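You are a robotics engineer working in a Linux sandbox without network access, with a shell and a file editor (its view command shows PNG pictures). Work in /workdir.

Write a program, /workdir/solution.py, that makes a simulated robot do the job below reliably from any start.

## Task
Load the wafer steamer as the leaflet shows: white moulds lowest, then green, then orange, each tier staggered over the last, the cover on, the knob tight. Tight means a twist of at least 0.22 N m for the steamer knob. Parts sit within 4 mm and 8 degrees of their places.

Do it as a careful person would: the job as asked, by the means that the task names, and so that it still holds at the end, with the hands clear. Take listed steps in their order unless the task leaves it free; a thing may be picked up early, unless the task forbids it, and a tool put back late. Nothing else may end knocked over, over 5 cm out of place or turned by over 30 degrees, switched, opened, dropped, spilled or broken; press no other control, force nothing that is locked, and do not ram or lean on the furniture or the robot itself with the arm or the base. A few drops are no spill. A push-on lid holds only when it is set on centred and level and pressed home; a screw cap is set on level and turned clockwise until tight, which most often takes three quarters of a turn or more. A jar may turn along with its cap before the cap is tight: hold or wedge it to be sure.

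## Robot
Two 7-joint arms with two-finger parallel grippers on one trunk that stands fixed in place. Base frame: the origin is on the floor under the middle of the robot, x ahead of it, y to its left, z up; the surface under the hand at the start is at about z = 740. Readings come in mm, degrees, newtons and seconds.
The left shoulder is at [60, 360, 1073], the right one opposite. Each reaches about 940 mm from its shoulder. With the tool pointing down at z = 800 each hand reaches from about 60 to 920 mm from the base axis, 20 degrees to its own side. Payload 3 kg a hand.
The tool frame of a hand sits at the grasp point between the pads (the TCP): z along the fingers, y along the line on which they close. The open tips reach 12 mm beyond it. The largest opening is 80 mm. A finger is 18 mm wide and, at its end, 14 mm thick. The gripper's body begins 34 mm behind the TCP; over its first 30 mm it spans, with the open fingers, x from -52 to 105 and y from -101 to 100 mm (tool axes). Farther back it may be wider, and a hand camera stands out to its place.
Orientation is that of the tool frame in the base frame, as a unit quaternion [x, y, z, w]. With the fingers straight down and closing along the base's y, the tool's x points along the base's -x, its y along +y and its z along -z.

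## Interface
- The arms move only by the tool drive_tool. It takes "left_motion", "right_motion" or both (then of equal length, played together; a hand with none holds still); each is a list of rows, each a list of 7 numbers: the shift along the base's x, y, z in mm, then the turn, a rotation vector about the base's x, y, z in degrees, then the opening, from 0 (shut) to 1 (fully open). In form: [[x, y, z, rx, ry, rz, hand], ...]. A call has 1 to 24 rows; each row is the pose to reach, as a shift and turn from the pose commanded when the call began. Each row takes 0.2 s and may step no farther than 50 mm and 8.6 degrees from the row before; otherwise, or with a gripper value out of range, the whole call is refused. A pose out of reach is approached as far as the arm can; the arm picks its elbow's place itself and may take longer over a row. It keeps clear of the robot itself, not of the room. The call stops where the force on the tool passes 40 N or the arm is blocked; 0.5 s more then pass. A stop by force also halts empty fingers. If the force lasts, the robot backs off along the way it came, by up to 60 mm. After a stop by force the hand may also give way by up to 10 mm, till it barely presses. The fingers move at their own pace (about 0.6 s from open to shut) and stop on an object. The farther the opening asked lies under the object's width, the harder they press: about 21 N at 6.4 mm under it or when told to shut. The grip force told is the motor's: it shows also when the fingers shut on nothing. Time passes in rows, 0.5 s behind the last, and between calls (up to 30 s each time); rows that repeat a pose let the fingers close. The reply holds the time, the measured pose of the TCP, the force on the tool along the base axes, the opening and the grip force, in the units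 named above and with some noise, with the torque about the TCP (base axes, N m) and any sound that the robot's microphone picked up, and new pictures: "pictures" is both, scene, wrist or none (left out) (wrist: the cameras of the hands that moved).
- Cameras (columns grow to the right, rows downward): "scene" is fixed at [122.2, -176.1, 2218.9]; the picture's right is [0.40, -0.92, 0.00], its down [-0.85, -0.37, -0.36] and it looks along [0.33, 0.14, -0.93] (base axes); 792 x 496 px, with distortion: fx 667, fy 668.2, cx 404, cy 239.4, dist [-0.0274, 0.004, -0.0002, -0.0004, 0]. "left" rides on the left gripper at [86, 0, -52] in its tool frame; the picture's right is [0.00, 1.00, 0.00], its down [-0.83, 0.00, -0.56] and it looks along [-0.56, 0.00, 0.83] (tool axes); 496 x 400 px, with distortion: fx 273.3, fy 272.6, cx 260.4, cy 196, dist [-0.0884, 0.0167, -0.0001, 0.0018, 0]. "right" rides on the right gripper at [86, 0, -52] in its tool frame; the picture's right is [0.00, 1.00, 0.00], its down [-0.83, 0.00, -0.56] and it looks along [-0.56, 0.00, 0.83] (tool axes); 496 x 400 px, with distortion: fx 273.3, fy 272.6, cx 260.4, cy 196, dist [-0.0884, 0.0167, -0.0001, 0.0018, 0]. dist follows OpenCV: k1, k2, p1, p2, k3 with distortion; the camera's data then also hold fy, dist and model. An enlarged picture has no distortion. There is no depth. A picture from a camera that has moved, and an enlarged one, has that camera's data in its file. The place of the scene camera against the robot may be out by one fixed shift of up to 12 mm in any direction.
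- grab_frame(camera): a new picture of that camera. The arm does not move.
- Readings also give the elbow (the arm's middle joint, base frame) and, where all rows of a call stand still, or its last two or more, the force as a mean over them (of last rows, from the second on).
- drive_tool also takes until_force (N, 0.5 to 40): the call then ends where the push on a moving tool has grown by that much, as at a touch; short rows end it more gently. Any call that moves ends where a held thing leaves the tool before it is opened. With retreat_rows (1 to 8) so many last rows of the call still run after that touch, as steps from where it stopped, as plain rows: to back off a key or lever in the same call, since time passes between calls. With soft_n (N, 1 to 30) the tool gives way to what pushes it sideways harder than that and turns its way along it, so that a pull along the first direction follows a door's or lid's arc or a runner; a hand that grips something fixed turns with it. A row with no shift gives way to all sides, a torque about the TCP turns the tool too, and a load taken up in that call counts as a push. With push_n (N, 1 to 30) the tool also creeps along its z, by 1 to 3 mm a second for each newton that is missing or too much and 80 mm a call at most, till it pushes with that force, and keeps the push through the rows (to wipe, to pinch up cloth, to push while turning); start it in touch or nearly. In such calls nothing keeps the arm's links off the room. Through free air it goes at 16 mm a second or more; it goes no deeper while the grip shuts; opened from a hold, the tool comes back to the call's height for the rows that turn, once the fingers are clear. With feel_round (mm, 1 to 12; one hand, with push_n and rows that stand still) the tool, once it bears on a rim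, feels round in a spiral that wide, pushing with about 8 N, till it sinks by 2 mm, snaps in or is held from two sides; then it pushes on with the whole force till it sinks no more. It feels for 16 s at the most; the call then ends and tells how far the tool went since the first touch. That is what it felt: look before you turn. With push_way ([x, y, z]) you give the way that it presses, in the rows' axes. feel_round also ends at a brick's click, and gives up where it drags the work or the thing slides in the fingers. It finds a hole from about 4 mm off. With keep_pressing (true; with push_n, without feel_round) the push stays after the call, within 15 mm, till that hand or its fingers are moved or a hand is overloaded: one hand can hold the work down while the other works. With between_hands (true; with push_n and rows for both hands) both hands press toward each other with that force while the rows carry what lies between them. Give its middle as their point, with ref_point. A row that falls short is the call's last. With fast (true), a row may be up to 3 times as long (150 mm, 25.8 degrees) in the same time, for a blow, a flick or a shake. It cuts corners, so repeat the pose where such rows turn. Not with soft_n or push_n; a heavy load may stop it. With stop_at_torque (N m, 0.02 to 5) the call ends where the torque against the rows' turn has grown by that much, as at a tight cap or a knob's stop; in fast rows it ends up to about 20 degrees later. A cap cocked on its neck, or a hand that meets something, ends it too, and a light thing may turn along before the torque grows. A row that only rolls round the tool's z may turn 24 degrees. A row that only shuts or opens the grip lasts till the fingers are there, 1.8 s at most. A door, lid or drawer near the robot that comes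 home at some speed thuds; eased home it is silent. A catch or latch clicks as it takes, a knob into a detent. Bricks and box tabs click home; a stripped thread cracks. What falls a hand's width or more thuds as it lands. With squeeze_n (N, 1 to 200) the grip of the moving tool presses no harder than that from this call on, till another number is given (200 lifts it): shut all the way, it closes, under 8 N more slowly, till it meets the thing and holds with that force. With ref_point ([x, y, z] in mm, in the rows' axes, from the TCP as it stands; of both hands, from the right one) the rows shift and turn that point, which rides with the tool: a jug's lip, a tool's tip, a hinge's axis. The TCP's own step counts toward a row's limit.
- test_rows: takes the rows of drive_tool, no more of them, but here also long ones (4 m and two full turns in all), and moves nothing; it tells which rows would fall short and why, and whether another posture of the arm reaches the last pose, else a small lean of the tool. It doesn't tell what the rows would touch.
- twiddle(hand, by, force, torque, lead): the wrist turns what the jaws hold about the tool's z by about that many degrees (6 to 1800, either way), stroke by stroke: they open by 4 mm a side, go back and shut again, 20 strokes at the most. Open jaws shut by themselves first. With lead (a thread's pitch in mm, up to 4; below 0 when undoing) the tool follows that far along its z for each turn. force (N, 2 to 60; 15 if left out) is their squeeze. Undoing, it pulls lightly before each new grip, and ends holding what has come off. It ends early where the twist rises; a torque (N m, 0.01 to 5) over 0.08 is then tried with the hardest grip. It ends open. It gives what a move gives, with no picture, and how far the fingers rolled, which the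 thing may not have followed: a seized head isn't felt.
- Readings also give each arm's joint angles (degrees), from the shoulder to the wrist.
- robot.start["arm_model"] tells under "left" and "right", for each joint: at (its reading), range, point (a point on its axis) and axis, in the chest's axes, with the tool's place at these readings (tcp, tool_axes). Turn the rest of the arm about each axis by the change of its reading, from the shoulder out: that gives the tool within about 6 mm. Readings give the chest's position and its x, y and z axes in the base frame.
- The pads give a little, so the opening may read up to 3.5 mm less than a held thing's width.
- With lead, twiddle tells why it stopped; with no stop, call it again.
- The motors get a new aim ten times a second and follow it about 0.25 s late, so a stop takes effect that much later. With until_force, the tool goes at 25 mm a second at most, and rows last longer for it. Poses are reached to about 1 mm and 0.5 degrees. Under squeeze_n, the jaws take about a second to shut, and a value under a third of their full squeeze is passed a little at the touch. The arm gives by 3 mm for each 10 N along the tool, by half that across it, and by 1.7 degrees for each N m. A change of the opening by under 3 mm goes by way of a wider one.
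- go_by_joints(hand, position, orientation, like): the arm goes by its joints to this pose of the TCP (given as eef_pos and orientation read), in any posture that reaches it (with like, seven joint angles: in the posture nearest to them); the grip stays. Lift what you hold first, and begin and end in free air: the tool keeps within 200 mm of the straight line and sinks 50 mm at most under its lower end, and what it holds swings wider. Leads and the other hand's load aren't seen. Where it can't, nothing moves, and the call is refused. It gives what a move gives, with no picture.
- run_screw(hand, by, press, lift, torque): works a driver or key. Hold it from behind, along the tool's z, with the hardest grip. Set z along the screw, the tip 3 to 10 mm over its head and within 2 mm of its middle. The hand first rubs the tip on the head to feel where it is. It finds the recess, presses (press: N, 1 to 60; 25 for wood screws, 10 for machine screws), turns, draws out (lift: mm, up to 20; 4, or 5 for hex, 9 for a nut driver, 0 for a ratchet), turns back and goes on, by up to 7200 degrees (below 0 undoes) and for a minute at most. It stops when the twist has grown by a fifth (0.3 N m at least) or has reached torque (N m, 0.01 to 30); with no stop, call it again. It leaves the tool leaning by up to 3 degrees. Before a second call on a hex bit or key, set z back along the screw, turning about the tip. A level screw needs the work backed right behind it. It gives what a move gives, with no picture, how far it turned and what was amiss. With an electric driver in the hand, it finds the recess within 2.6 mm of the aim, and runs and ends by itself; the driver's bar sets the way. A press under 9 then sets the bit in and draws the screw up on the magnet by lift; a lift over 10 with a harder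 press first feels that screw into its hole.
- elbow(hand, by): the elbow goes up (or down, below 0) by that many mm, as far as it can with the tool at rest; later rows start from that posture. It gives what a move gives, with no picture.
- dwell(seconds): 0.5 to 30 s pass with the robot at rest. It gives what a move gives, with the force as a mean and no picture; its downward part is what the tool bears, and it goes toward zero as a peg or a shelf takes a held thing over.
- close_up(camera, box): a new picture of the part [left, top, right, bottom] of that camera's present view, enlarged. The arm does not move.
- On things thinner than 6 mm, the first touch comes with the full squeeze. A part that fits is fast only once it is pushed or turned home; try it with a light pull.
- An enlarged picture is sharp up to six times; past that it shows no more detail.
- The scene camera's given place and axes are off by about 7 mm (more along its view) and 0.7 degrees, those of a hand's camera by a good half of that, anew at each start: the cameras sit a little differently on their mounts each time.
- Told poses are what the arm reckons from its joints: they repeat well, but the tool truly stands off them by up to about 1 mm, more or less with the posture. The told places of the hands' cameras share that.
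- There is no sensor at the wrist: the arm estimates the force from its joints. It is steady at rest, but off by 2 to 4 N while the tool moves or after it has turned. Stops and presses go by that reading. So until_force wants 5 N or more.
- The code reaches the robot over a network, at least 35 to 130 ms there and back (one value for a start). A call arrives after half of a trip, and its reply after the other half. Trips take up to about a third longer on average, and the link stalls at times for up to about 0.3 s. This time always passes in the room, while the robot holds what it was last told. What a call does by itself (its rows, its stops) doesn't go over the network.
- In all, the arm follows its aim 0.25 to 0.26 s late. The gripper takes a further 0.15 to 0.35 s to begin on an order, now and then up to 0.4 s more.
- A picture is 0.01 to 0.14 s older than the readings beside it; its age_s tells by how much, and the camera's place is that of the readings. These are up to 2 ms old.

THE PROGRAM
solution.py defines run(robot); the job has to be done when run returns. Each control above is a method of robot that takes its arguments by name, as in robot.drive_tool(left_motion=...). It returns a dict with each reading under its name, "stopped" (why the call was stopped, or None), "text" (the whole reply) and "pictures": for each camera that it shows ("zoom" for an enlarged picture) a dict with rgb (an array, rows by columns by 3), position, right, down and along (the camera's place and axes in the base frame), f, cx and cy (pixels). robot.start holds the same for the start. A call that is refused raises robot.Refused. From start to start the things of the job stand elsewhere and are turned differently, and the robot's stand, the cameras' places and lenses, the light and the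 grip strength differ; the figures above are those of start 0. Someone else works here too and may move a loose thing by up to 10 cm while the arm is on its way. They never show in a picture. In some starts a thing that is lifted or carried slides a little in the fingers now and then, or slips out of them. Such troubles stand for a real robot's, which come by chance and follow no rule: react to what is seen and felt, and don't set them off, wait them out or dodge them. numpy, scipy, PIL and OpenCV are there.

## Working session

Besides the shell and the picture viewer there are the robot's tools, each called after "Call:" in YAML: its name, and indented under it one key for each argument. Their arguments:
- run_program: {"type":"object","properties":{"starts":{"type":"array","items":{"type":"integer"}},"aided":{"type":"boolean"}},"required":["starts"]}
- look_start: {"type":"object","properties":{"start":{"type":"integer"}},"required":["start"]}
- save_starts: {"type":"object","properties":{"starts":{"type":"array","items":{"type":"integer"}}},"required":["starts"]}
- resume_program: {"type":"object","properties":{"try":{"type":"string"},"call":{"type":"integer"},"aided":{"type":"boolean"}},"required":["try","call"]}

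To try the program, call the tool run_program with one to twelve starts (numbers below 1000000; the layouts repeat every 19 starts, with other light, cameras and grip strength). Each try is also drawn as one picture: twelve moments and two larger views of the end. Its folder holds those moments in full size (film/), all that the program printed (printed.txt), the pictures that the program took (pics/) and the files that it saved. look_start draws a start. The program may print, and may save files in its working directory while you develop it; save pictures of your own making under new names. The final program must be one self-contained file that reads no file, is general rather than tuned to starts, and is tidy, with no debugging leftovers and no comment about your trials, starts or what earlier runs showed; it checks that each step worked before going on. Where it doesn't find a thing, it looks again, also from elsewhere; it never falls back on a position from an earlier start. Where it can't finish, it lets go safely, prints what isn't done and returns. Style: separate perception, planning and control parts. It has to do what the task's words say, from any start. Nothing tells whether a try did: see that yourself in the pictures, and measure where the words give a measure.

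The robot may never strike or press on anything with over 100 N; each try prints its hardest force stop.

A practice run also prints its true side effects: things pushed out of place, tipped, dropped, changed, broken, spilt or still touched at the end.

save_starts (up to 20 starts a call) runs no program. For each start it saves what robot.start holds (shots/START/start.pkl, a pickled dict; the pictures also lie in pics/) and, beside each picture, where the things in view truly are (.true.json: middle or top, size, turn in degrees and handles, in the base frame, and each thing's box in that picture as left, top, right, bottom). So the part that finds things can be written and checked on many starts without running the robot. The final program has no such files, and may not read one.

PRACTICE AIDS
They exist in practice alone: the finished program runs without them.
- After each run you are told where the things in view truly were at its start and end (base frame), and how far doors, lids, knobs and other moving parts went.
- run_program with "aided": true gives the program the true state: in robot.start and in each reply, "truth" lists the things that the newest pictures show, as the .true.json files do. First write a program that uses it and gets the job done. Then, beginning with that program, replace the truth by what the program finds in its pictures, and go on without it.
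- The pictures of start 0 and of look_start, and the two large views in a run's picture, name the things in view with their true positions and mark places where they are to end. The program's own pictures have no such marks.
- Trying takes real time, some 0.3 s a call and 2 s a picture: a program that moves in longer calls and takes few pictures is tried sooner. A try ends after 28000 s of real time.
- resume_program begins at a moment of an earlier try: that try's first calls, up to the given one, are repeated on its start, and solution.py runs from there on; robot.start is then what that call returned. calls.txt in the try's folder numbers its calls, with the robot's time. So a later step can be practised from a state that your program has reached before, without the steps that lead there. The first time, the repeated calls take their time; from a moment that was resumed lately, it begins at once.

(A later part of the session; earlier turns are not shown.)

```bash
cd /workdir && wc -l src/*.py dev/* && cat src/0_head.py src/1_perception.py
```

```text
   203 src/0_head.py
   417 src/1_perception.py
   408 src/2_planning.py
   560 src/3_control.py
     2 dev/all.py
    45 dev/base.py
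     2 dev/brief.sh
     1 dev/c0.npy
    19 dev/e1.py
    20 dev/e2.py
    16 dev/e3.py
    12 dev/ed.py
    22 dev/grid.py
    75 dev/hook.py
    25 dev/lib.py
    54 dev/meas.py
    47 dev/meas2.py
     8 dev/meas3.py
     3 dev/mk.sh
    14 dev/mont.py
    17 dev/slips.py
     9 dev/t2.py
     7 dev/t3.py
    24 dev/t_detect.py
  2010 total
"""Load the wafer steamer: three staggered tiers of moulds, the cover, the knob.

Lengths are in mm, angles in degrees, forces in N. A part's own frame has its origin
in the middle of its underside, with z up.
"""
import copy
import itertools
from dataclasses import dataclass, field, replace

import cv2
import numpy as np
from scipy import ndimage
from scipy.optimize import least_squares
from scipy.spatial.transform import Rotation

# =====================================================================================
# Geometry of the parts and of the hand
# =====================================================================================

NOMINAL_TABLE_Z = 740.0
TIER_COLOURS = ("white", "green", "orange")
UP = np.array([0.0, 0.0, 1.0])

COLLAR_TOP, HEX_TOP, ROD_TOP = 18.0, 110.0, 140.0
HEX_RADIUS, THREAD_RADIUS, TIP_RADIUS, THREAD_PITCH = 5.75, 4.0, 3.0, 1.25
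SEAT_DISTANCE, LOBE_RADIUS, PLATE_TOP, SEAT_RING_TOP = 50.0, 33.0, 3.0, 7.0
TIER_HEIGHT, HUB_RADIUS, BORE_RADIUS = 32.0, 12.0, 6.1
COVER_SEAT, KNOB_SEAT, KNOB_START = 108.0, 130.0, 137.5     # heights of their undersides
TIGHT_TWIST = 0.22                                          # N m


def about_z(angle):
    return Rotation.from_rotvec(np.multiply.outer(angle, UP), degrees=True).as_matrix()


def about_y(angle):
    return Rotation.from_rotvec(np.multiply.outer(angle, [0.0, 1.0, 0.0]), degrees=True).as_matrix()


def heading(angle):
    """Level unit vector(s) at this angle from the x axis."""
    angle = np.radians(angle)
    return np.stack([np.cos(angle), np.sin(angle), np.zeros_like(angle)], axis=-1)


def bearing(vector):
    return float(np.degrees(np.arctan2(vector[1], vector[0])))


def wrap(angle, period=360.0):
    return (angle + period / 2) % period - period / 2


def level_distance(a, b):
    return np.linalg.norm(np.asarray(a)[..., :2] - np.asarray(b)[..., :2], axis=-1)


def at_height(point, z):
    return np.array([point[0], point[1], z], float)


def circle(radius, z, count=48, centre=(0, 0, 0), arc=(0, 360), hole=False):
    """An outline: rows of a point and of the direction that leads off the material."""
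    out = heading(arc[0] + (np.arange(count) + 0.5) * (arc[1] - arc[0]) / count)
    return np.hstack([centre + radius * out + z * UP, -out if hole else out])


def hexagon(radius, z, hole=False):
    """Outline of a hexagon with a corner on the x axis."""
    side = np.repeat(np.arange(6) * 60.0, 6)
    share = np.tile(np.linspace(0.1, 0.9, 6), 6)[:, None]
    points = radius * ((1 - share) * heading(side) + share * heading(side + 60)) + z * UP
    return np.hstack([points, heading(side + (210 if hole else 30))])


def knob_outline(z):
    angle = np.arange(0.0, 360.0, 5.0)
    radius = 16.8 + 1.2 * np.cos(np.radians(6 * angle))
    lean = np.degrees(np.arctan2(7.2 * np.sin(np.radians(6 * angle)), radius))
    return np.hstack([radius[:, None] * heading(angle) + z * UP, heading(angle + lean)])


def lobe_outline(angle, holes=True):
    centre = SEAT_DISTANCE * heading(angle)
    parts = [circle(LOBE_RADIUS, PLATE_TOP, 40, centre, (angle - 130, angle + 130))]
    if holes:
        parts += [circle(2.8, PLATE_TOP, 8, centre + 14 * heading(angle + 30 + 60 * k), hole=True)
                  for k in range(6)]
    return np.vstack(parts)


def cylinder(radius, bottom, top, centre=(0, 0, 0)):
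    """Points on the side and the top of an upright cylinder."""
    step = min(radius, 10.0)
    rings = [(radius, z) for z in np.arange(top, bottom - 0.1, -step)] + [(radius, bottom)]
    rings += [(r, top) for r in np.arange(radius - 14, 0, -14)]
    return np.vstack([circle(r, z, max(8, int(0.7 * r)), centre)[:, :3] for r, z in rings])


@dataclass(frozen=True, eq=False)
class Kind:
    """The shape of one kind of part, and where the pads take it."""
    name: str
    radius: float
    height: float
    disc: tuple             # radius and height of the circle by which it is spotted
    outline: np.ndarray     # edges that stand out against the table
    solids: tuple
    symmetry: float = 0.0   # the turn that leaves it the same; 0 if it is round
    grip_height: float = 0.0
    grip_width: float = 0.0
    opening: float = 0.0


LOBES = (0.0, 120.0, 240.0)
FOOT = Kind("foot", 68.0, ROD_TOP, (66.0, 5.0), circle(66.0, 5.0, 72),
            (cylinder(68, 0, 5), cylinder(HEX_RADIUS, 5, HEX_TOP), cylinder(THREAD_RADIUS, HEX_TOP, ROD_TOP)),
            grip_height=50.0, grip_width=10.0, opening=40.0)
LEAF = Kind("leaf", 83.0, TIER_HEIGHT, (LOBE_RADIUS, PLATE_TOP),
            np.vstack([lobe_outline(a) for a in LOBES] + [hexagon(BORE_RADIUS, TIER_HEIGHT, hole=True)]),
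            (cylinder(HUB_RADIUS, 0, TIER_HEIGHT),
             *(cylinder(LOBE_RADIUS, 0, SEAT_RING_TOP, SEAT_DISTANCE * heading(a)) for a in LOBES)),
            symmetry=120.0, grip_height=23.5, grip_width=24.0, opening=46.0)
MOULD = Kind("mould", 26.5, 18.0, (26.5, 18.0), circle(26.5, 18.0), (cylinder(26.5, 0, 18),),
             grip_height=16.0, grip_width=53.0, opening=68.0)
COVER = Kind("cover", 86.0, 22.0, (85.0, 3.5),
             np.vstack([circle(85.0, 3.5, 72), circle(4.5, 21.3, 16, hole=True)]),
             (cylinder(86, 0, 4), cylinder(13, 4, 22)),
             grip_height=20.0, grip_width=26.0, opening=48.0)
KNOB = Kind("knob", 18.0, 20.0, (16.8, 20.0), knob_outline(20.0), (cylinder(18, 0, 20),),
            symmetry=60.0, grip_height=13.0, grip_width=32.0, opening=52.0)

PAD_CENTRE = np.array([0.0, 0.0, 3.0])
CAMERA_MOUNT = np.array([86.0, 0.0, -52.0])
CAMERA_AXIS = np.array([-0.562, 0.0, 0.827])
FULL_OPENING = 80.0

# Boxes in the tool frame, each as its x, y and z range.
HAND_BOXES = np.array([
    [(-21, 21), (-104, 104), (-130, -34)],      # body
    [(-26, 26), (-60, 60), (-112, -62)],
    [(-32, 32), (-32, 32), (-112, -88)],        # flange
    [(-52, -20), (-26, 26), (-84, -44)],        # box on the back
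    [(28, 58), (-6, 6), (-100, -76)],           # camera bar
    [(58, 85), (-6, 6), (-88, -66)],
    [(76, 113), (-14, 14), (-82, -46)],         # camera
    [(-45, 45), (-45, 45), (-260, -110)],       # wrist
    [(0, 85), (0, 90), (-160, -110)],
], float)


def finger_boxes(opening):
    half = opening / 2
    return np.array([box for sign in (-1, 1) for box in (
        [(-9, 9), sorted((sign * half, sign * (half + 14))), (-8, 12)],
        [(-11, 11), sorted((sign * (half + 6), sign * (half + 27))), (-36, -8)])], float)


@dataclass(eq=False)
class Part:
    """A part and where it was seen."""
    kind: Kind
    position: np.ndarray
    yaw: float = 0.0
    tints: list = field(default_factory=list)

    @property
    def rotation(self):
        return about_z(self.yaw)

    @property
    def solids(self):
        return [self.position + solid @ self.rotation.T for solid in self.kind.solids]


@dataclass(frozen=True, eq=False)
class ToolPose:
    """A pose of the tool with the closing line level.

    At yaw 0 the camera is on the robot's side; the yaw is not wrapped, so that it tells
    which way round the wrist has turned. A positive tilt raises the camera's side.
    """
    position: np.ndarray
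    yaw: float = 0.0
    tilt: float = 0.0

    @property
    def rotation(self):
        return tool_rotation(self.yaw, self.tilt)

    def raised(self, by):
        return replace(self, position=self.position + by * UP)


def tool_rotation(yaw, tilt):
    return about_z(yaw) @ about_y(tilt) @ np.diag([-1.0, 1.0, -1.0])


def pose_with(tool_point, at, yaw, tilt):
    """The pose that brings a point of the tool frame to a place."""
    return ToolPose(at - tool_rotation(yaw, tilt) @ tool_point, yaw, tilt)


# =====================================================================================
# Perception
# =====================================================================================

SIGHT_RANGE = 620.0
EDGE_SWELL = 0.4        # pixels
TINTS = {"white": (0.04, -0.08), "green": (-0.35, -0.65), "orange": (0.45, -0.75)}


class View:
    """A hand camera's picture, its geometry, and which of its pixels are unobstructed."""

    def __init__(self, picture, mounting_error):
        self.picture = picture
        self.rgb = np.asarray(picture["rgb"], np.float32)
        smooth = cv2.GaussianBlur(self.rgb, (0, 0), 0.9)
        red, blue = smooth[..., 0], smooth[..., 2]
        channels = np.dstack([smooth, 0.8 * blue - np.minimum(red, 1.2 * blue)])
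        self.gradients = [cv2.Sobel(channels, cv2.CV_32F, *order, scale=1 / 8) for order in ((1, 0), (0, 1))]
        self.faintest_edge = np.clip(2.5 * np.median(np.hypot(*self.gradients)[..., :3]), 0.7, 1.5)
        self.warmth = np.log((red + 8) / (blue + 8))
        self.clear = np.zeros(self.rgb.shape[:2], np.float32)
        self.clear[3:-3, 3:-3] = 1
        self.correct(mounting_error)

    def correct(self, mounting_error):
        """Apply a shift and a turn, in the camera's own axes, to its told pose."""
        axes = np.stack([self.picture[name] for name in ("right", "down", "along")], axis=1)
        self.position = self.picture["position"] + axes @ mounting_error[:3]
        self.axes = axes @ Rotation.from_rotvec(mounting_error[3:], degrees=True).as_matrix()

    def project(self, points):
        picture = self.picture
        local = (points - self.position) @ self.axes
        depth = np.maximum(local[..., 2], 1.0)
        x, y = local[..., 0] / depth, local[..., 1] / depth
        if picture.get("dist") is not None:
            k1, k2, p1, p2, k3 = picture["dist"]
            r = np.minimum(x * x + y * y, 2.5)
            gain = 1 + r * (k1 + r * (k2 + r * k3))
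            u, v = np.clip(x, -2, 2), np.clip(y, -2, 2)
            x, y = (x * gain + 2 * p1 * u * v + p2 * (r + 2 * u * u),
                    y * gain + 2 * p2 * u * v + p1 * (r + 2 * v * v))
        return np.stack([picture["cx"] + picture["f"] * x,
                         picture["cy"] + picture.get("fy", picture["f"]) * y], axis=-1)

    def pixels_per_mm(self, point):
        return self.picture["f"] / max((point - self.position) @ self.axes[:, 2], 30.0)

    def sees(self, points):
        return sample(self.clear, self.project(points)) > 0.99

    def behind(self, solids):
        """This view without the pixels that these convex solids cover."""
        view = copy.copy(self)
        view.clear = self.clear.copy()
        for solid in solids:
            hull = cv2.convexHull(np.clip(self.project(solid), -3e4, 3e4).astype(np.int32))
            cv2.fillConvexPoly(view.clear, hull, 0)
            cv2.polylines(view.clear, [hull], True, 0, 5)
        return view

    def table_mask(self):
        """Pixels that show the blue table; glare leaves it paler."""
        limit = np.where(self.rgb[..., 2] > 245, -0.2, -0.36)
        return (self.warmth < limit).astype(np.float32)

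    def edge_strength(self, pixels, normals, on_table):
        """Change along the normals: toward blue for an edge against the table, else of any colour."""
        change = sum(sample(g, pixels) * normals[..., k:k + 1] for k, g in enumerate(self.gradients))
        if on_table:
            return np.maximum(change[..., 3], 0)
        return np.sqrt((change[..., :3] ** 2).mean(axis=-1))


def sample(image, pixels):
    """Bilinear samples of an image at any array of pixels; zero outside it."""
    flat = np.clip(pixels, -10, 1e4).reshape(-1, 2).astype(np.float32)
    padded = np.resize(flat, (len(flat) // 512 + 1, 512, 2))
    values = cv2.remap(image, padded, None, cv2.INTER_LINEAR)
    return values.reshape(-1, *image.shape[2:])[:len(flat)].reshape(pixels.shape[:-1] + image.shape[2:])


def hand_solids(position, rotation, opening, margin):
    """What a hand's camera sees of its own hand, as convex solids."""
    boxes = np.concatenate([finger_boxes(opening), HAND_BOXES[:1]]) + [-margin, margin]
    return [position + np.array(list(itertools.product(*box))) @ rotation.T for box in boxes]


def span(limit, step):
    return np.arange(-limit, limit + step / 2, step)


def grid(*ranges):
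    return np.array(list(itertools.product(*(np.atleast_1d(r) for r in ranges))), float)


def best_supported(matches, expected=None):
    """The match that lies best on edges; one near the expected match wins if it is nearly as good."""
    def merit(match):
        surprise = 0.0 if expected is None else (np.linalg.norm(match.position - expected.position)
                                                 + 30 * np.linalg.norm((match.rotation - expected.rotation) @ UP))
        return match.support * min(match.visible / 0.3, 1) - min(0.02 * surprise, 0.12)

    return max(matches, key=merit)


@dataclass(frozen=True, eq=False)
class Match:
    """An outline laid over a view.

    It is moved by steps of six numbers: a shift along and a turn about `axes`, the turn
    through `pivot`, which is a point of the part's frame.
    """
    view: View
    outline: np.ndarray
    position: np.ndarray
    rotation: np.ndarray
    on_table: bool = True
    axes: np.ndarray = field(default_factory=lambda: np.eye(3))
    pivot: np.ndarray = field(default_factory=lambda: np.zeros(3))
    support: float = 0.0    # the share of the visible outline that lies on an edge
    visible: float = 0.0

    @property
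    def yaw(self):
        return bearing(self.rotation[:, 0])

    @property
    def lean(self):
        return float(np.degrees(np.arccos(min(self.rotation[2, 2], 1.0))))

    @property
    def convincing(self):
        return self.support > 0.5 and self.visible > 0.2

    def poses(self, steps):
        rotations = Rotation.from_rotvec(steps[:, 3:] @ self.axes.T, degrees=True).as_matrix() @ self.rotation
        return self.position + steps[:, :3] @ self.axes.T + (self.rotation - rotations) @ self.pivot, rotations

    def moved(self, step):
        positions, rotations = self.poses(np.array([step], float))
        return replace(self, position=positions[0], rotation=rotations[0])

    def trace(self, steps):
        """Pixels and picture normals of the outline after each step."""
        positions, rotations = self.poses(steps)
        turned = rotations.transpose(0, 2, 1)
        points = positions[:, None] + self.outline[:, :3] @ turned
        pixels = self.view.project(points)
        along = self.view.project(points + 0.1 * np.cross(UP, self.outline[:, 3:]) @ turned) - pixels
        normals = along[..., ::-1] * [-1, 1]
        return pixels, normals / (np.linalg.norm(normals, axis=-1, keepdims=True) + 1e-9)

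    def shortlist(self, steps, count):
        """This match after each of the few steps that lay it best on edges."""
        scores = []
        for chunk in np.array_split(steps, len(steps) // 1000 + 1):
            pixels, normals = self.trace(chunk)
            across = self.view.edge_strength(pixels, normals, self.on_table)
            along = self.view.edge_strength(pixels, normals[..., ::-1] * [-1, 1], False)
            seen = sample(self.view.clear, pixels)
            scores.append((seen * across / (across + 2 * along + 5)).sum(axis=1) / (seen.sum(axis=1) + 5))
        return [self.moved(step) for step in steps[np.argsort(-np.concatenate(scores))[:count]]]

    def search(self, *ranges):
        return self.shortlist(grid(*ranges), 1)[0]

    def nearest_edges(self, pixels, normals, reach):
        """For each outline point: the offset to an edge along its normal, and whether there is one."""
        offsets = np.linspace(-reach, reach, 2 * int(np.ceil(reach * 2)) + 1)
        probes = pixels[:, None] + offsets[:, None] * normals[:, None]
        strength = self.view.edge_strength(probes, normals[:, None], self.on_table)
        before, middle, after = strength[:, :-2], strength[:, 1:-1], strength[:, 2:]
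        peaks = middle * ((middle >= before) & (middle > after)) * np.exp(-(offsets[1:-1] / reach) ** 2)
        best = np.arange(len(pixels)), peaks.argmax(axis=1)
        fraction = (after[best] - before[best]) / (4 * middle[best] - 2 * (before[best] + after[best]) + 1e-6)
        found = offsets[1:-1][best[1]] + np.clip(fraction, -1, 1) * (offsets[1] - offsets[0])
        return found, peaks[best] > self.view.faintest_edge

    def refine(self, freedom, reach=4.0):
        """Pull the outline onto edges within `reach` mm; `freedom` scales each of the six numbers.

        A seventh unknown takes up the swelling of outlines by blur and glare.
        """
        freedom = np.asarray(freedom, float)
        scale = self.view.pixels_per_mm(self.position + self.rotation @ self.outline[:, :3].mean(axis=0))
        tolerance = max(0.8, 0.25 * scale)
        match, total = self, np.zeros(7)
        for window in np.geomspace(max(reach * scale, 4 * tolerance), 3 * tolerance, 5):
            pixels, normals = match.trace(np.vstack([np.zeros(6), 0.05 * np.eye(6)]))
            seen = sample(self.view.clear, pixels[0]) > 0.99
            offsets, found = match.nearest_edges(pixels[0] + EDGE_SWELL * total[6] * normals[0], normals[0], window)
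            slopes = ((pixels[1:] - pixels[0]) * normals[0]).sum(axis=-1).T / 0.05 * freedom
            slopes = np.column_stack([slopes, np.full(len(slopes), EDGE_SWELL)])
            step = np.zeros(7)
            for spread in np.geomspace(2 * window, window / 3.5, 6):
                weights = (seen & found) / (1 + ((offsets - slopes @ step) / spread) ** 2) ** 2
                step = np.linalg.solve(slopes.T * weights @ slopes + np.eye(7),
                                       slopes.T * weights @ offsets - total)
            total += step
            match = match.moved(step[:6] * freedom)
        fits = seen & found & (np.abs(offsets - slopes @ step) < tolerance)
        return replace(match, support=fits.sum() / max(seen.sum(), 1), visible=seen.mean())


class TableGrid:
    """A level raster over the room in front of the robot."""
    STEP = 2.0
    xs = np.arange(200.0, 1200.0, STEP)
    ys = np.arange(-900.0, 900.0, STEP)
    cells = np.stack(np.meshgrid(xs, ys, [0.0], indexing="ij"), axis=-1)[:, :, 0].astype(np.float32)


def find_discs(view, radius, z, threshold):
    """Centres of level circles of this size that are less blue than their surroundings."""
    pixels = view.project(TableGrid.cells + z * UP)
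    seen = cv2.erode((sample(view.clear, pixels) > 0.99).astype(np.uint8), np.ones((3, 3)))
    warmth = cv2.GaussianBlur(np.minimum(sample(view.warmth, pixels), 0.25), (0, 0), 0.7)
    slopes = np.gradient(warmth)
    weight = seen / (np.hypot(*slopes) + 0.03)
    half = int(radius / TableGrid.STEP) + 3
    offsets = np.mgrid[-half:half + 1, -half:half + 1]
    distance = np.hypot(*offsets) + 1e-6
    ring = np.exp(-((distance - radius / TableGrid.STEP) / 0.8) ** 2)
    score = -sum(cv2.filter2D(slope * weight, -1, ring * offset / distance / ring.sum())
                 for slope, offset in zip(slopes, offsets))
    peaks = (score > threshold) & (score == cv2.dilate(score, np.ones((half, half))))
    return list(TableGrid.cells[peaks][np.argsort(-score[peaks])] + z * UP)


def candidate_poses(view, kind, table_z):
    radius, height = kind.disc
    centres = [at_height(c, table_z) for c in find_discs(view, radius, table_z + height, 0.36)[:16]]
    if kind is not LEAF:
        return [(centre, 0.0) for centre in centres]
    poses = []
    for a, b in itertools.permutations(centres, 2):
        if abs(level_distance(a, b) - SEAT_DISTANCE * np.sqrt(3)) < 6:
            middle = (a + b) / 2 + SEAT_DISTANCE / 2 * heading(bearing(b - a) + 90)
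            poses.append((middle, bearing(a - middle)))
    return poses


def confirm(view, table, kind, position, yaw):
    """The fitted outline, if the view shows a part of this kind about there, on the table."""
    match = Match(view, kind.outline, position, about_z(yaw))
    if kind is KNOB:
        match = match.search((-1, 0, 1), (-1, 0, 1), 0, 0, 0, np.arange(0, 60, 5))
    match = match.refine([5, 5, 0, 0, 0, 5 if kind.symmetry else 0])
    if match.visible < 0.6:
        return None
    scaled = match.refine([5, 5, 5, 0, 0, 1], 2.0)
    if abs(scaled.position[2] - position[2]) > 0.045 * (view.position[2] - position[2]):
        return None
    points = match.position + kind.outline[:, :3] @ match.rotation.T
    away = 6 * kind.outline[:, 3:] @ match.rotation.T
    seen = view.sees(points)
    outside, inside = (sample(table, view.project(points + sign * away))[seen].mean() for sign in (1, -1))
    if scaled.support > (0.4 if kind in (FOOT, COVER) else 0.65) and outside > 0.25 and inside < 0.25:
        return replace(match, support=scaled.support)
    return None


def detect_parts(view, table_z):
    """The parts that this view shows standing on the table."""
    table, parts = view.table_mask(), []
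    for kind in (COVER, FOOT, LEAF, MOULD, KNOB):
        matches = [confirm(view, table, kind, position, yaw)
                   for position, yaw in candidate_poses(view, kind, table_z)
                   if np.linalg.norm(position - view.position) < SIGHT_RANGE]
        for match in sorted(filter(None, matches), key=lambda m: -m.support):
            if all(level_distance(match.position, other.position) > kind.disc[0] + other.kind.disc[0] - 4
                   for other in parts):
                tints = [mould_tint(view, match.position)] if kind is MOULD else []
                parts.append(Part(kind, match.position, match.yaw, tints))
    return parts


def mould_tint(view, position):
    """Log red/green and blue/green of a mould's filling, and a weight that is low under glare."""
    points = position + np.vstack([circle(r, MOULD.height - 1, 16)[:, :3] for r in (5, 10, 15)])
    seen = view.sees(points)
    if not seen.any():
        return 0.0, 0.0, 1e-6
    red, green, blue = np.median(sample(view.rgb, view.project(points[seen])), axis=0) + 4
    return np.log(red / green), np.log(blue / green), 0.02 if green > 235 else 1.0


def colour_name(tints):
    tints = np.array(tints)
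    mean = np.average(tints[:, :2], axis=0, weights=tints[:, 2])
    return min(TINTS, key=lambda name: np.linalg.norm((mean - TINTS[name]) * (1.5, 1.0)))


def landmarks(view, parts):
    """(height over the table, rough place, pixel) of the points that a view shows precisely."""
    marks = []
    for part in parts:
        if part.kind in (FOOT, COVER):
            continue
        turn = 1 if part.kind is LEAF else 0
        match = Match(view, part.kind.outline, part.position, part.rotation).refine([9, 9, 9] + [turn] * 3, 2.0)
        if match.visible > 0.85 and match.support > 0.8:
            height = part.kind.disc[1]
            for offset in SEAT_DISTANCE * heading(np.array(LOBES)) if turn else np.zeros((1, 3)):
                pixel = view.project(match.position + match.rotation @ (offset + height * UP))
                marks.append((height, part.position + part.rotation @ offset, pixel))
    return marks


def calibrate(views, table_z):
    """The camera's mounting error and the table's height that make all views of one hand agree."""
    places, heights, sightings = [], [], []
    for view in views:
        indices, pixels = [], []
        for height, place, pixel in landmarks(view, detect_parts(view, table_z)):
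            known = [k for k, p in enumerate(places) if heights[k] == height and level_distance(p, place) < 22]
            if not known:
                places.append(place[:2])
                heights.append(height)
            indices.append(known[0] if known else len(places) - 1)
            pixels.append(pixel)
        if indices:
            sightings.append((view, indices, np.array(pixels)))
    if len(sightings) < 4:
        return None
    start = np.concatenate([np.zeros(6), [table_z], np.ravel(places)])

    def errors(values):
        points = np.column_stack([values[7:].reshape(-1, 2), values[6] + np.array(heights)])
        rows = [0.3 * (values - start)[:7] / [3, 3, 3, 0.4, 0.4, 0.4, 3]]
        for view, indices, pixels in sightings:
            view.correct(values[:6])
            rows.append((view.project(points[indices]) - pixels).ravel())
        return np.concatenate(rows)

    rough = least_squares(errors, start, loss="soft_l1", f_scale=0.5, x_scale="jac", max_nfev=40).x
    best = least_squares(errors, rough, loss="cauchy", f_scale=0.4, x_scale="jac", max_nfev=40).x
    for view in views:
        view.correct(best[:6])
    return best[:6], best[6]


def fit_standing(view, kind, position, yaw):
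    """A level part at a known height, in a close view."""
    match = Match(view, kind.outline, position, about_z(yaw))
    return match.refine([5, 5, 0, 0, 0, 5 if kind.symmetry else 0])


def fit_level(view, outline, position, yaw, reach, turn):
    """An outline against the table, up to `reach` mm and `turn` degrees from where it was."""
    match = Match(view, outline, position, about_z(yaw))
    if reach > 10:
        coarse = replace(match, outline=outline[::3]).search(span(reach, 2), span(reach, 2), 0, 0, 0, span(turn, 3))
        match = replace(coarse, outline=outline)
    match = match.search(span(8, 0.8), span(8, 0.8), 0, 0, 0, span(min(turn, 8), 1))
    return match.refine([3, 3, 0, 0, 0, min(turn, 3)], 1.5)


def fit_rod(view, outline, position, turn):
    """Edges round the rod, in an enlarged view from straight above."""
    match = Match(view, outline, position, np.eye(3), on_table=False)
    starts = match.shortlist(grid(span(2.4, 0.15), span(2.4, 0.15), 0, 0, 0, span(turn, 3)), 8)
    return best_supported(start.refine([1, 1, 2, 0, 0, min(turn, 5)], 0.3) for start in starts)


CLOSE_OUTLINES = {
    LEAF: LEAF.outline,
    MOULD: np.vstack([MOULD.outline, circle(25.15, MOULD.height, hole=True), circle(24.7, 0.9, 24, arc=(110, 250))]),
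    COVER: np.vstack([COVER.outline, circle(12.8, 21.6, 32)]),
    KNOB: KNOB.outline,
}


def fit_close(view, kind, position, rotation):
    """The whole pose of a part close to the camera; it may have slid or swung from where it is expected."""
    sight = position + kind.grip_height * UP - view.position
    sight /= np.linalg.norm(sight)
    across = heading(bearing(view.axes[:, 0]))
    if kind is MOULD:       # its outline has the foot's edge on the camera's side only
        rotation = rotation @ about_z(bearing(sight @ rotation))
    match = Match(view, CLOSE_OUTLINES[kind], position, rotation, on_table=False,
                  axes=np.column_stack([np.cross(across, sight), across, sight]), pivot=kind.grip_height * UP)
    turn = 1 if kind.symmetry else 0

    def settle(start, reach, twist=0.0):
        start = replace(start, axes=about_z(bearing(across) - 90)).moved([0, 0, 0, 0, 0, twist])
        return start.refine([5, 2, 5, 1, 8, 8 * turn], reach)

    def best_near(start):
        steps = grid(span(3, 0.3), span(1.6, 0.4), span(3, 1), 0, span(4, 2), 0)
        starts = replace(start, axes=match.axes).shortlist(steps, 12)
        return best_supported([settle(s, 0.6) for s in starts] + [settle(start, 2.5)], match)

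    best = best_near(match)
    if best.support < 0.75:
        rough = best_supported(settle(match.moved(step), 5.0, twist) for twist in span(15 * turn, 15)
                               for step in grid(span(9, 3), 0, span(8, 8), 0, span(21, 7), 0))
        best = best_supported([best, rough, best_near(rough)], match)
    return best


def fit_seated_mould(view, seat):
    """A mould that stands level in this seat."""
    match = Match(view, CLOSE_OUTLINES[MOULD][:96], seat, np.eye(3), on_table=False)
    starts = match.shortlist(grid(span(3, 0.3), span(3, 0.3), 0, 0, 0, 0), 8)
    return best_supported(start.refine([2, 2, 0.3, 0.3, 0.3, 0], 0.6) for start in starts)


def fit_knob(view, position):
    """The height and turn of the knob on the rod."""
    match = Match(view, KNOB.outline, position, np.eye(3), on_table=False)
    starts = match.shortlist(grid(span(2, 0.5), span(2, 0.5), span(6, 0.3), 0, 0, span(30, 4)), 12)
    return best_supported(start.refine([2, 2, 5, 1, 1, 5], 0.8) for start in starts)
```

```bash
cd /workdir && cat src/2_planning.py
```

```text
# =====================================================================================
# Planning
# =====================================================================================

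class Steamer:
    """What is on the foot so far, and where the next parts belong."""

    def __init__(self, centre):
        self.centre = centre
        self.hex_yaw = 0.0
        self.leaf_yaws = []
        self.filled = set()     # (tier, seat)
        self.covered = False
        self.knob_on = False

    def origin(self, table_z, height=0.0):
        return at_height(self.centre, table_z + height)

    def tier_origin(self, table_z, tier):
        return self.origin(table_z, COLLAR_TOP + tier * TIER_HEIGHT)

    def leaf_yaw(self, tier):
        return self.hex_yaw + 60.0 * tier

    def seat(self, table_z, tier, seat):
        offset = SEAT_DISTANCE * heading(self.leaf_yaws[tier] + LOBES[seat])
        return self.tier_origin(table_z, tier) + offset + PLATE_TOP * UP

    def built_up(self, tiers, centre):
        """The steamer as it will be at this place with so many tiers; one more stands for the cover."""
        steamer = Steamer(centre)
        steamer.leaf_yaws = [self.leaf_yaw(tier) for tier in range(min(tiers, len(TIER_COLOURS)))]
        steamer.filled = set(itertools.product(range(len(steamer.leaf_yaws)), range(len(LOBES))))
        steamer.covered = tiers > len(TIER_COLOURS)
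        return steamer

    def solids(self, table_z):
        parts = [Part(FOOT, self.origin(table_z))]
        parts += [Part(LEAF, self.tier_origin(table_z, t), yaw) for t, yaw in enumerate(self.leaf_yaws)]
        parts += [Part(MOULD, self.seat(table_z, *place)) for place in self.filled]
        if self.covered:
            parts.append(Part(COVER, self.origin(table_z, COVER_SEAT)))
        if self.knob_on:
            parts.append(Part(KNOB, self.origin(table_z, KNOB_START)))
        return [solid for part in parts for solid in part.solids]

    def solids_above(self, table_z, z):
        """The steamer cut off below this height."""
        return [np.maximum(s, [-np.inf, -np.inf, z]) for s in self.solids(table_z) if s[:, 2].max() > z + 5]


class World:
    """The map of the table: loose parts, the steamer, and the tall things behind them."""

    def __init__(self):
        self.table_z = NOMINAL_TABLE_Z
        self.parts = []
        self.steamer = None
        self.table = np.zeros(TableGrid.cells.shape[:2], bool)
        self.backdrop = np.empty((0, 3))
        self.sides = (-np.inf, np.inf)

    def loose(self, kind, colour=None):
        return [p for p in self.parts if p.kind is kind and colour in (None, p.tints and colour_name(p.tints))]

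    def note_parts(self, view, table_z):
        """Bring the map up to date with what a view shows."""
        if self.steamer and self.steamer.leaf_yaws:
            view = view.behind(self.steamer.solids(table_z))
        table, unseen = view.table_mask(), list(self.parts)
        for part in detect_parts(view, table_z):
            same = [p for p in unseen if p.kind is part.kind
                    and level_distance(p.position, part.position) < 1.5 * part.kind.disc[0]]
            if same:
                unseen.remove(same[0])
                same[0].position, same[0].yaw = part.position, part.yaw
                same[0].tints += part.tints
            else:
                self.parts.append(part)
        lobes = [leaf.position + SEAT_DISTANCE * heading(leaf.yaw + a) for leaf in self.loose(LEAF) for a in LOBES]
        for mould in self.loose(MOULD, "white"):        # a lobe seen alone looks like one
            if any(level_distance(mould.position, lobe) < 25 for lobe in lobes):
                self.parts.remove(mould)
        for part in unseen:
            outline = part.kind.outline
            inside = part.position + (outline[:, :3] - 8 * outline[:, 3:]) @ part.rotation.T
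            if part in self.parts and (sample(table, view.project(inside)) * view.sees(inside)).mean() > 0.6:
                self.parts.remove(part)

    def note_table(self, views):
        """Find the table's extent; a big bite out of it is something tall, such as the leaflet."""
        cells = TableGrid.cells + self.table_z * UP
        for view in views:
            self.table |= sample(view.table_mask() * view.clear, view.project(cells)) > 0.9
        labels, _ = ndimage.label(ndimage.binary_opening(self.table, iterations=3))
        self.table = ndimage.binary_fill_holes(labels == 1 + np.argmax(np.bincount(labels.ravel(), minlength=2)[1:]))
        if not self.table.any():
            return
        self.sides = tuple(np.percentile(cells[self.table][:, 1], (1, 99)))
        hull = cv2.convexHull(cv2.findNonZero(self.table.astype(np.uint8)))
        hidden = (cv2.fillConvexPoly(np.zeros(self.table.shape, np.uint8), hull, 1) > 0) & ~self.table
        labels, _ = ndimage.label(ndimage.binary_opening(hidden, np.ones((9, 9))))
        tall = np.isin(labels, labels[ndimage.distance_transform_edt(labels) * TableGrid.STEP > 70])
        columns = np.flatnonzero(tall.any(axis=0))
        if len(columns):
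            fronts = TableGrid.xs[tall[:, columns].argmax(axis=0)]
            ys = np.arange(TableGrid.ys[columns[0]] - 20, TableGrid.ys[columns[-1]] + 30, 20.0)
            self.backdrop = np.array([
                (np.interp(y, TableGrid.ys[columns], fronts) + back, y, self.table_z + z)
                for y in ys for z in np.arange(0, 281, 20) for back in np.arange(z / 2.1, 200, 40)])

    def obstacles(self, without=None, steamer_from=None):
        """Points on everything that stands on the table."""
        solids = [s for part in self.parts if part is not without and part.kind is not FOOT for s in part.solids]
        if self.steamer:
            solids += self.steamer.solids_above(self.table_z, steamer_from or self.table_z - 5)
        return np.vstack(solids + [self.backdrop])

    def with_steamer(self, steamer):
        world = copy.copy(self)
        world.steamer = steamer
        return world

    def free_spots(self, radius):
        """Places on the table with room for a part of this radius, and the room to spare."""
        room = ndimage.distance_transform_edt(self.table)[::10, ::10].ravel() * TableGrid.STEP - 20
        spots = (TableGrid.cells[::10, ::10] + self.table_z * UP).reshape(-1, 3)
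        for part in self.parts:
            room = np.minimum(room, level_distance(spots, part.position) - part.kind.radius)
        room = np.minimum(room, level_distance(spots, self.steamer.centre) - COVER.radius - 45) - radius
        return spots[room > 12], room[room > 12]


class Kinematics:
    """An arm's model, used to keep to postures well inside its reach and its joints' ranges."""

    def __init__(self, model, chest_position, chest_axes):
        chest = np.array(chest_axes, float)
        self.home = np.array(model["at"], float)
        self.points = np.array(model["point"]) @ chest + chest_position
        self.axes = np.array(model["axis"]) @ chest
        self.tcp = np.array(model["tcp"]) @ chest + chest_position
        self.rotation = (np.array(model["tool_axes"]) @ chest).T
        self.low, self.high = (np.array(model["range"], float) + [12, -12]).T
        self.low[3:6] = 42, -115, 14      # elbow not straight, wrist not flipped
        self.high[4] = 115

    @property
    def shoulder(self):
        return self.points[0]

    @property
    def easy_spot(self):
        return self.shoulder * [1, 0.72, 1] + [470, 0, 0]

    def forward(self, angles):
        rotation, shift = Rotation.identity(len(angles)), np.zeros((len(angles), 3))
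        points, axes = [], []
        for joint in range(7):
            points.append(rotation.apply(self.points[joint]) + shift)
            axes.append(rotation.apply(self.axes[joint]))
            turn = Rotation.from_rotvec(axes[-1] * (angles - self.home)[:, joint:joint + 1], degrees=True)
            rotation, shift = turn * rotation, turn.apply(shift - points[-1]) + points[-1]
        return (np.stack(points, axis=1), np.stack(axes, axis=1),
                rotation.apply(self.tcp) + shift, rotation.as_matrix() @ self.rotation)

    def solve(self, poses):
        """For each pose: the degrees to spare at the tightest joint, and the joints' places."""
        positions, yaws, tilts = (np.array([getattr(p, name) for p in poses], float)
                                  for name in ("position", "yaw", "tilt"))
        angles = np.tile(self.home, (len(poses), 1))
        for progress in np.linspace(0.1, 2.5, 25):
            points, axes, tcp, rotation = self.forward(angles)
            share = min(progress, 1.0)
            wanted = tool_rotation(yaws * share, tilts * np.clip(progress - 1, 0, 1))
            error = np.hstack([(self.tcp + (positions - self.tcp) * share - tcp) / 300,
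                               np.cross(rotation, wanted, axis=1).sum(axis=2) / 2])
            jacobian = np.concatenate([np.cross(axes, tcp[:, None] - points) / 300, axes], axis=2)
            pull = np.linalg.solve(jacobian.transpose(0, 2, 1) @ jacobian + 1e-3 * np.eye(6), error[..., None])
            angles += np.clip(np.degrees(jacobian @ pull)[..., 0], -25, 25)
        spare = np.minimum(angles - self.low, self.high - angles).min(axis=1)
        return np.where(np.linalg.norm(error, axis=1) < 0.003, spare, -90.0), points


def clearance(pose, opening, obstacles):
    """Least distance from the hand at this pose to the obstacle points."""
    near = obstacles[level_distance(obstacles, pose.position) < 260]
    boxes = np.concatenate([HAND_BOXES, finger_boxes(opening)])
    local = ((near - pose.position) @ pose.rotation)[:, None]
    outside = np.maximum(np.maximum(boxes[..., 0] - local, local - boxes[..., 1]), 0)
    return np.sqrt((outside ** 2).sum(axis=-1).min(initial=1e4))


def rate_poses(kinematics, world, poses, opening, obstacles):
    """How good each pose is for working at; minus infinity if it is out of reach or touches something."""
    spare, joints = kinematics.solve(poses)
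    scores = np.full(len(poses), -np.inf)
    for k in np.flatnonzero(spare > 0):
        wrist = np.array([joints[k, 5], poses[k].position - 210 * poses[k].rotation[:, 2]])
        if wrist[:, 1].min() < world.sides[0] - 20 or wrist[:, 1].max() > world.sides[1] + 20:
            continue
        room = clearance(poses[k], opening, obstacles)
        if room > 3 and np.linalg.norm(obstacles[:, None] - wrist, axis=-1).min(initial=1e3) > 90:
            scores[k] = min(room, 14) / 5 + min(spare[k], 25) / 15
    return scores


GRIP_TILTS = {
    FOOT: (44.0,),      # the rod passes between the palm and the camera
    LEAF: (44.0,),
    MOULD: (0.0, 10.0, -10.0, 20.0, -20.0),
    COVER: (0.0, 15.0, -15.0, 30.0),
    KNOB: (0.0,),
}
TABLE_TILTS = (0.0, 15.0, -15.0, -24.0, 30.0, 44.0)


def tool_yaws(kinematics):
    return np.sign(kinematics.shoulder[1]) * np.arange(-210.0, 131.0, 10.0)


def pick_yaws(kinematics, part, goal_yaw=None):
    yaws = tool_yaws(kinematics)
    if goal_yaw is not None:
        return yaws + wrap(part.yaw - goal_yaw, 10.0)
    if part.kind in (KNOB, FOOT):       # each pad across two of the six lobes or corners
        return yaws[yaws % 60 == 0] + wrap(part.yaw, 60.0)
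    return yaws


def grip_pose(kind, position, yaw, tilt):
    """The pads on the part, with the fingertips' lowest corner equally high at any tilt."""
    dip = 9 * (np.cos(np.radians(tilt)) + abs(np.sin(np.radians(tilt))) - 1)
    return pose_with(PAD_CENTRE, position + (kind.grip_height + dip) * UP, yaw, tilt)


def grip_options(kinematics, world, kind, position, yaws, tilts, obstacles):
    """(score, pose) of the workable ways to hold a part that stands at this place."""
    poses = [grip_pose(kind, position, yaw, tilt) for tilt in tilts for yaw in yaws]
    scores = rate_poses(kinematics, world, poses, kind.opening, obstacles) if poses else []
    return [(score - abs(pose.tilt) / 50, pose) for score, pose in zip(scores, poses) if np.isfinite(score)]


@dataclass(frozen=True)
class Transfer:
    part: Part
    goal: np.ndarray
    score: float
    pick: ToolPose
    place: ToolPose


def plan_transfer(kinematics, world, part, goal, goal_yaw=None):
    """The best way for one arm to take a part and set it at the goal, or None."""
    kind, yaws = part.kind, tool_yaws(kinematics)
    if goal[2] < world.table_z + 8:
        tilts, steamer_from = TABLE_TILTS, None
    else:
        tilts, steamer_from = GRIP_TILTS[kind], goal[2] if kind is MOULD else np.inf
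    places = grip_options(kinematics, world, kind, goal, yaws, tilts, world.obstacles(part, steamer_from))
    picks = grip_options(kinematics, world, kind, part.position, pick_yaws(kinematics, part, goal_yaw),
                         {pose.tilt for _, pose in places}, world.obstacles(part))
    transfers = [Transfer(part, goal, a + b - abs(place.yaw - pick.yaw) / 300, pick, place)
                 for a, pick in picks for b, place in places if pick.tilt == place.tilt
                 and (goal_yaw is None or abs(wrap(place.yaw - pick.yaw + part.yaw - goal_yaw, kind.symmetry)) < 1)]
    return max(transfers, key=lambda t: t.score, default=None)


def spare_spots(world, radius, near):
    """A few roomy places on the table, near a point."""
    spots, room = world.free_spots(radius)
    return spots[np.argsort(level_distance(spots, near) - 3 * np.minimum(room, 50))][:48:8]


def plan_relay(giver, taker, world, part, goal):
    """How `giver` brings the part to a spot from which `taker` can bring it to the goal, or None."""
    for spot in spare_spots(world, part.kind.radius, (giver.easy_spot + taker.easy_spot) / 2):
        if plan_transfer(taker, world, replace(part, position=spot), goal):
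            if transfer := plan_transfer(giver, world, part, spot):
                return transfer
    return None


def plan_site(arms, world):
    """The place nearest to the foot's own at which every seat is within reach."""
    foot = world.steamer.centre
    arms = sorted(arms, key=lambda kinematics: level_distance(kinematics.shoulder, foot))

    def can_fill(site, tier, seat):
        steamer = world.steamer.built_up(tier + 1, site)
        steamer.filled.remove((tier, seat))
        goal = steamer.seat(world.table_z, tier, seat)
        obstacles = np.vstack(steamer.solids_above(world.table_z, goal[2]) + [world.backdrop])
        return any(len(grip_options(kinematics, world, MOULD, goal, tool_yaws(kinematics), GRIP_TILTS[MOULD],
                                    obstacles)) > 2 for kinematics in arms)

    for shift in (0, 30, 47, 80, 120, 170):
        site = foot + shift * heading(bearing(arms[0].shoulder - foot))
        if all(can_fill(site, *place) for place in itertools.product(range(2), range(len(LOBES)))):
            return site
    return foot


def parts_in_the_way(arms, world, site):
    """Loose parts that a steamer at this site would hem in before their turn."""
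    hemmed = []
    for part in world.parts:
        if part.kind is FOOT or level_distance(part.position, site) > 200:
            continue
        tiers = {LEAF: 2, COVER: 3, KNOB: 4}.get(part.kind) or TIER_COLOURS.index(colour_name(part.tints)) + 1
        obstacles = np.vstack(world.steamer.built_up(tiers, site).solids(world.table_z) + [world.backdrop])
        ways = sum(len(grip_options(kinematics, world, part.kind, part.position, pick_yaws(kinematics, part),
                                    GRIP_TILTS[part.kind], obstacles)) for kinematics in arms)
        if ways < 2 or level_distance(part.position, site) < LEAF.radius + part.kind.radius + 6:
            hemmed.append(part)
    return hemmed


def plan_view(kinematics, world, target, distance, tilts, near_yaw):
    """A pose whose camera looks at the target, from straight above if the tilt allows; or None."""
    poses = []
    for tilt, yaw in itertools.product(tilts, tool_yaws(kinematics)):
        sight = -UP if tilt >= 20 else tool_rotation(yaw, tilt) @ CAMERA_AXIS
        poses.append(pose_with(CAMERA_MOUNT, target - distance * sight, yaw, tilt))
    scores = rate_poses(kinematics, world, poses, FULL_OPENING, world.obstacles())
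    scores -= [abs(p.yaw - near_yaw) / 60 + tilts.index(p.tilt) for p in poses]
    return poses[np.argmax(scores)] if np.isfinite(scores.max()) else None


def between(a, b, share):
    return ToolPose(a.position + (b.position - a.position) * share,
                    a.yaw + (b.yaw - a.yaw) * share, a.tilt + (b.tilt - a.tilt) * share)


def plan_track(kinematics, start, goal):
    """Closely spaced poses from start to goal, bowed toward easy reach where the straight line is not."""
    count = int(max(level_distance(start.position, goal.position) / 18,
                    np.hypot(goal.yaw - start.yaw, goal.tilt - start.tilt) / 9)) + 2
    shares = np.linspace(0, 1, count)
    line = [between(start, goal, share) for share in shares]
    tracks = [[between(pose, ToolPose(at_height(kinematics.easy_spot, pose.position[2]), pose.yaw),
                       bow * np.sin(np.pi * share)) for pose, share in zip(line, shares)]
              for bow in (0.0, 0.15, 0.3, 0.5)]
    spare = kinematics.solve(sum(tracks, []))[0].reshape(len(tracks), count).min(axis=1)
    return tracks[np.argmax(np.minimum(spare, -3) - np.arange(len(tracks)))]


def plan_route(kinematics, start, goal, obstacles, load):
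    """Corners of a route that keeps low and rises only where something is in the way."""
    lowest = min(start.position[2], goal.position[2])

    def is_clear(pose):
        if clearance(pose, FULL_OPENING, obstacles) < 18:
            return False
        if load is None:
            return True
        underside = pose.position + pose.rotation @ load.offset
        beneath = obstacles[level_distance(obstacles, underside) < load.kind.radius + 20]
        return not (beneath[:, 2] > underside[2] - 14).any()

    poses = []
    for pose in plan_track(kinematics, start, goal):
        pose = pose.raised(lowest - pose.position[2])
        while not is_clear(pose):
            pose = pose.raised(12.0)
        poses.append(pose)
    heights = np.array([pose.position[2] for pose in poses])
    needed = ndimage.maximum_filter1d(heights, 3)
    needed[[0, -1]] = np.maximum(needed[[0, -1]], [start.position[2], goal.position[2]])
    index = np.arange(len(poses))
    ramped = (needed - 20.0 * np.abs(np.subtract.outer(index, index))).max(axis=1)
    return [pose.raised(rise) for pose, rise in zip(poses, ramped - heights)] + [goal]


def pace(corners, step, turn=7.5):
    """Poses along the corners, one for each row, starting and ending gently."""
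    values = np.array([[*c.position, c.yaw, c.tilt] for c in corners])
    change = np.diff(values, axis=0)
    rows = np.maximum(np.linalg.norm(change[:, :3], axis=1) / step, np.linalg.norm(change[:, 3:], axis=1) / turn)
    marks = np.concatenate([[0], np.cumsum(rows + 1e-6)])
    if marks[-1] < 0.4:
        return [corners[-1]]
    speeds = np.array([0.3, 0.7] + [1.0] * max(0, int(np.ceil(marks[-1])) - 2) + [0.7, 0.3])
    stations = np.cumsum(speeds) / speeds.sum() * marks[-1]
    paced = np.column_stack([np.interp(stations, marks, column) for column in values.T])
    return [ToolPose(row[:3], row[3], row[4]) for row in paced]


@dataclass(frozen=True, eq=False)
class Load:
    """A held part and its pose in the tool frame."""
    part: Part
    offset: np.ndarray
    rotation: np.ndarray

    @property
    def kind(self):
        return self.part.kind

    def pose_for(self, position, tool_yaw, part_yaw=None):
        """The tool pose that stands the part level at this place, turned to `part_yaw` if given."""
        tilt = float(np.degrees(np.arctan2(self.rotation[0, 2], -self.rotation[2, 2])))
        if part_yaw is not None:
            tool_yaw += wrap(part_yaw - bearing(tool_rotation(tool_yaw, tilt) @ self.rotation[:, 0]),
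                             self.kind.symmetry)
        return pose_with(self.offset, position, tool_yaw, tilt)
```

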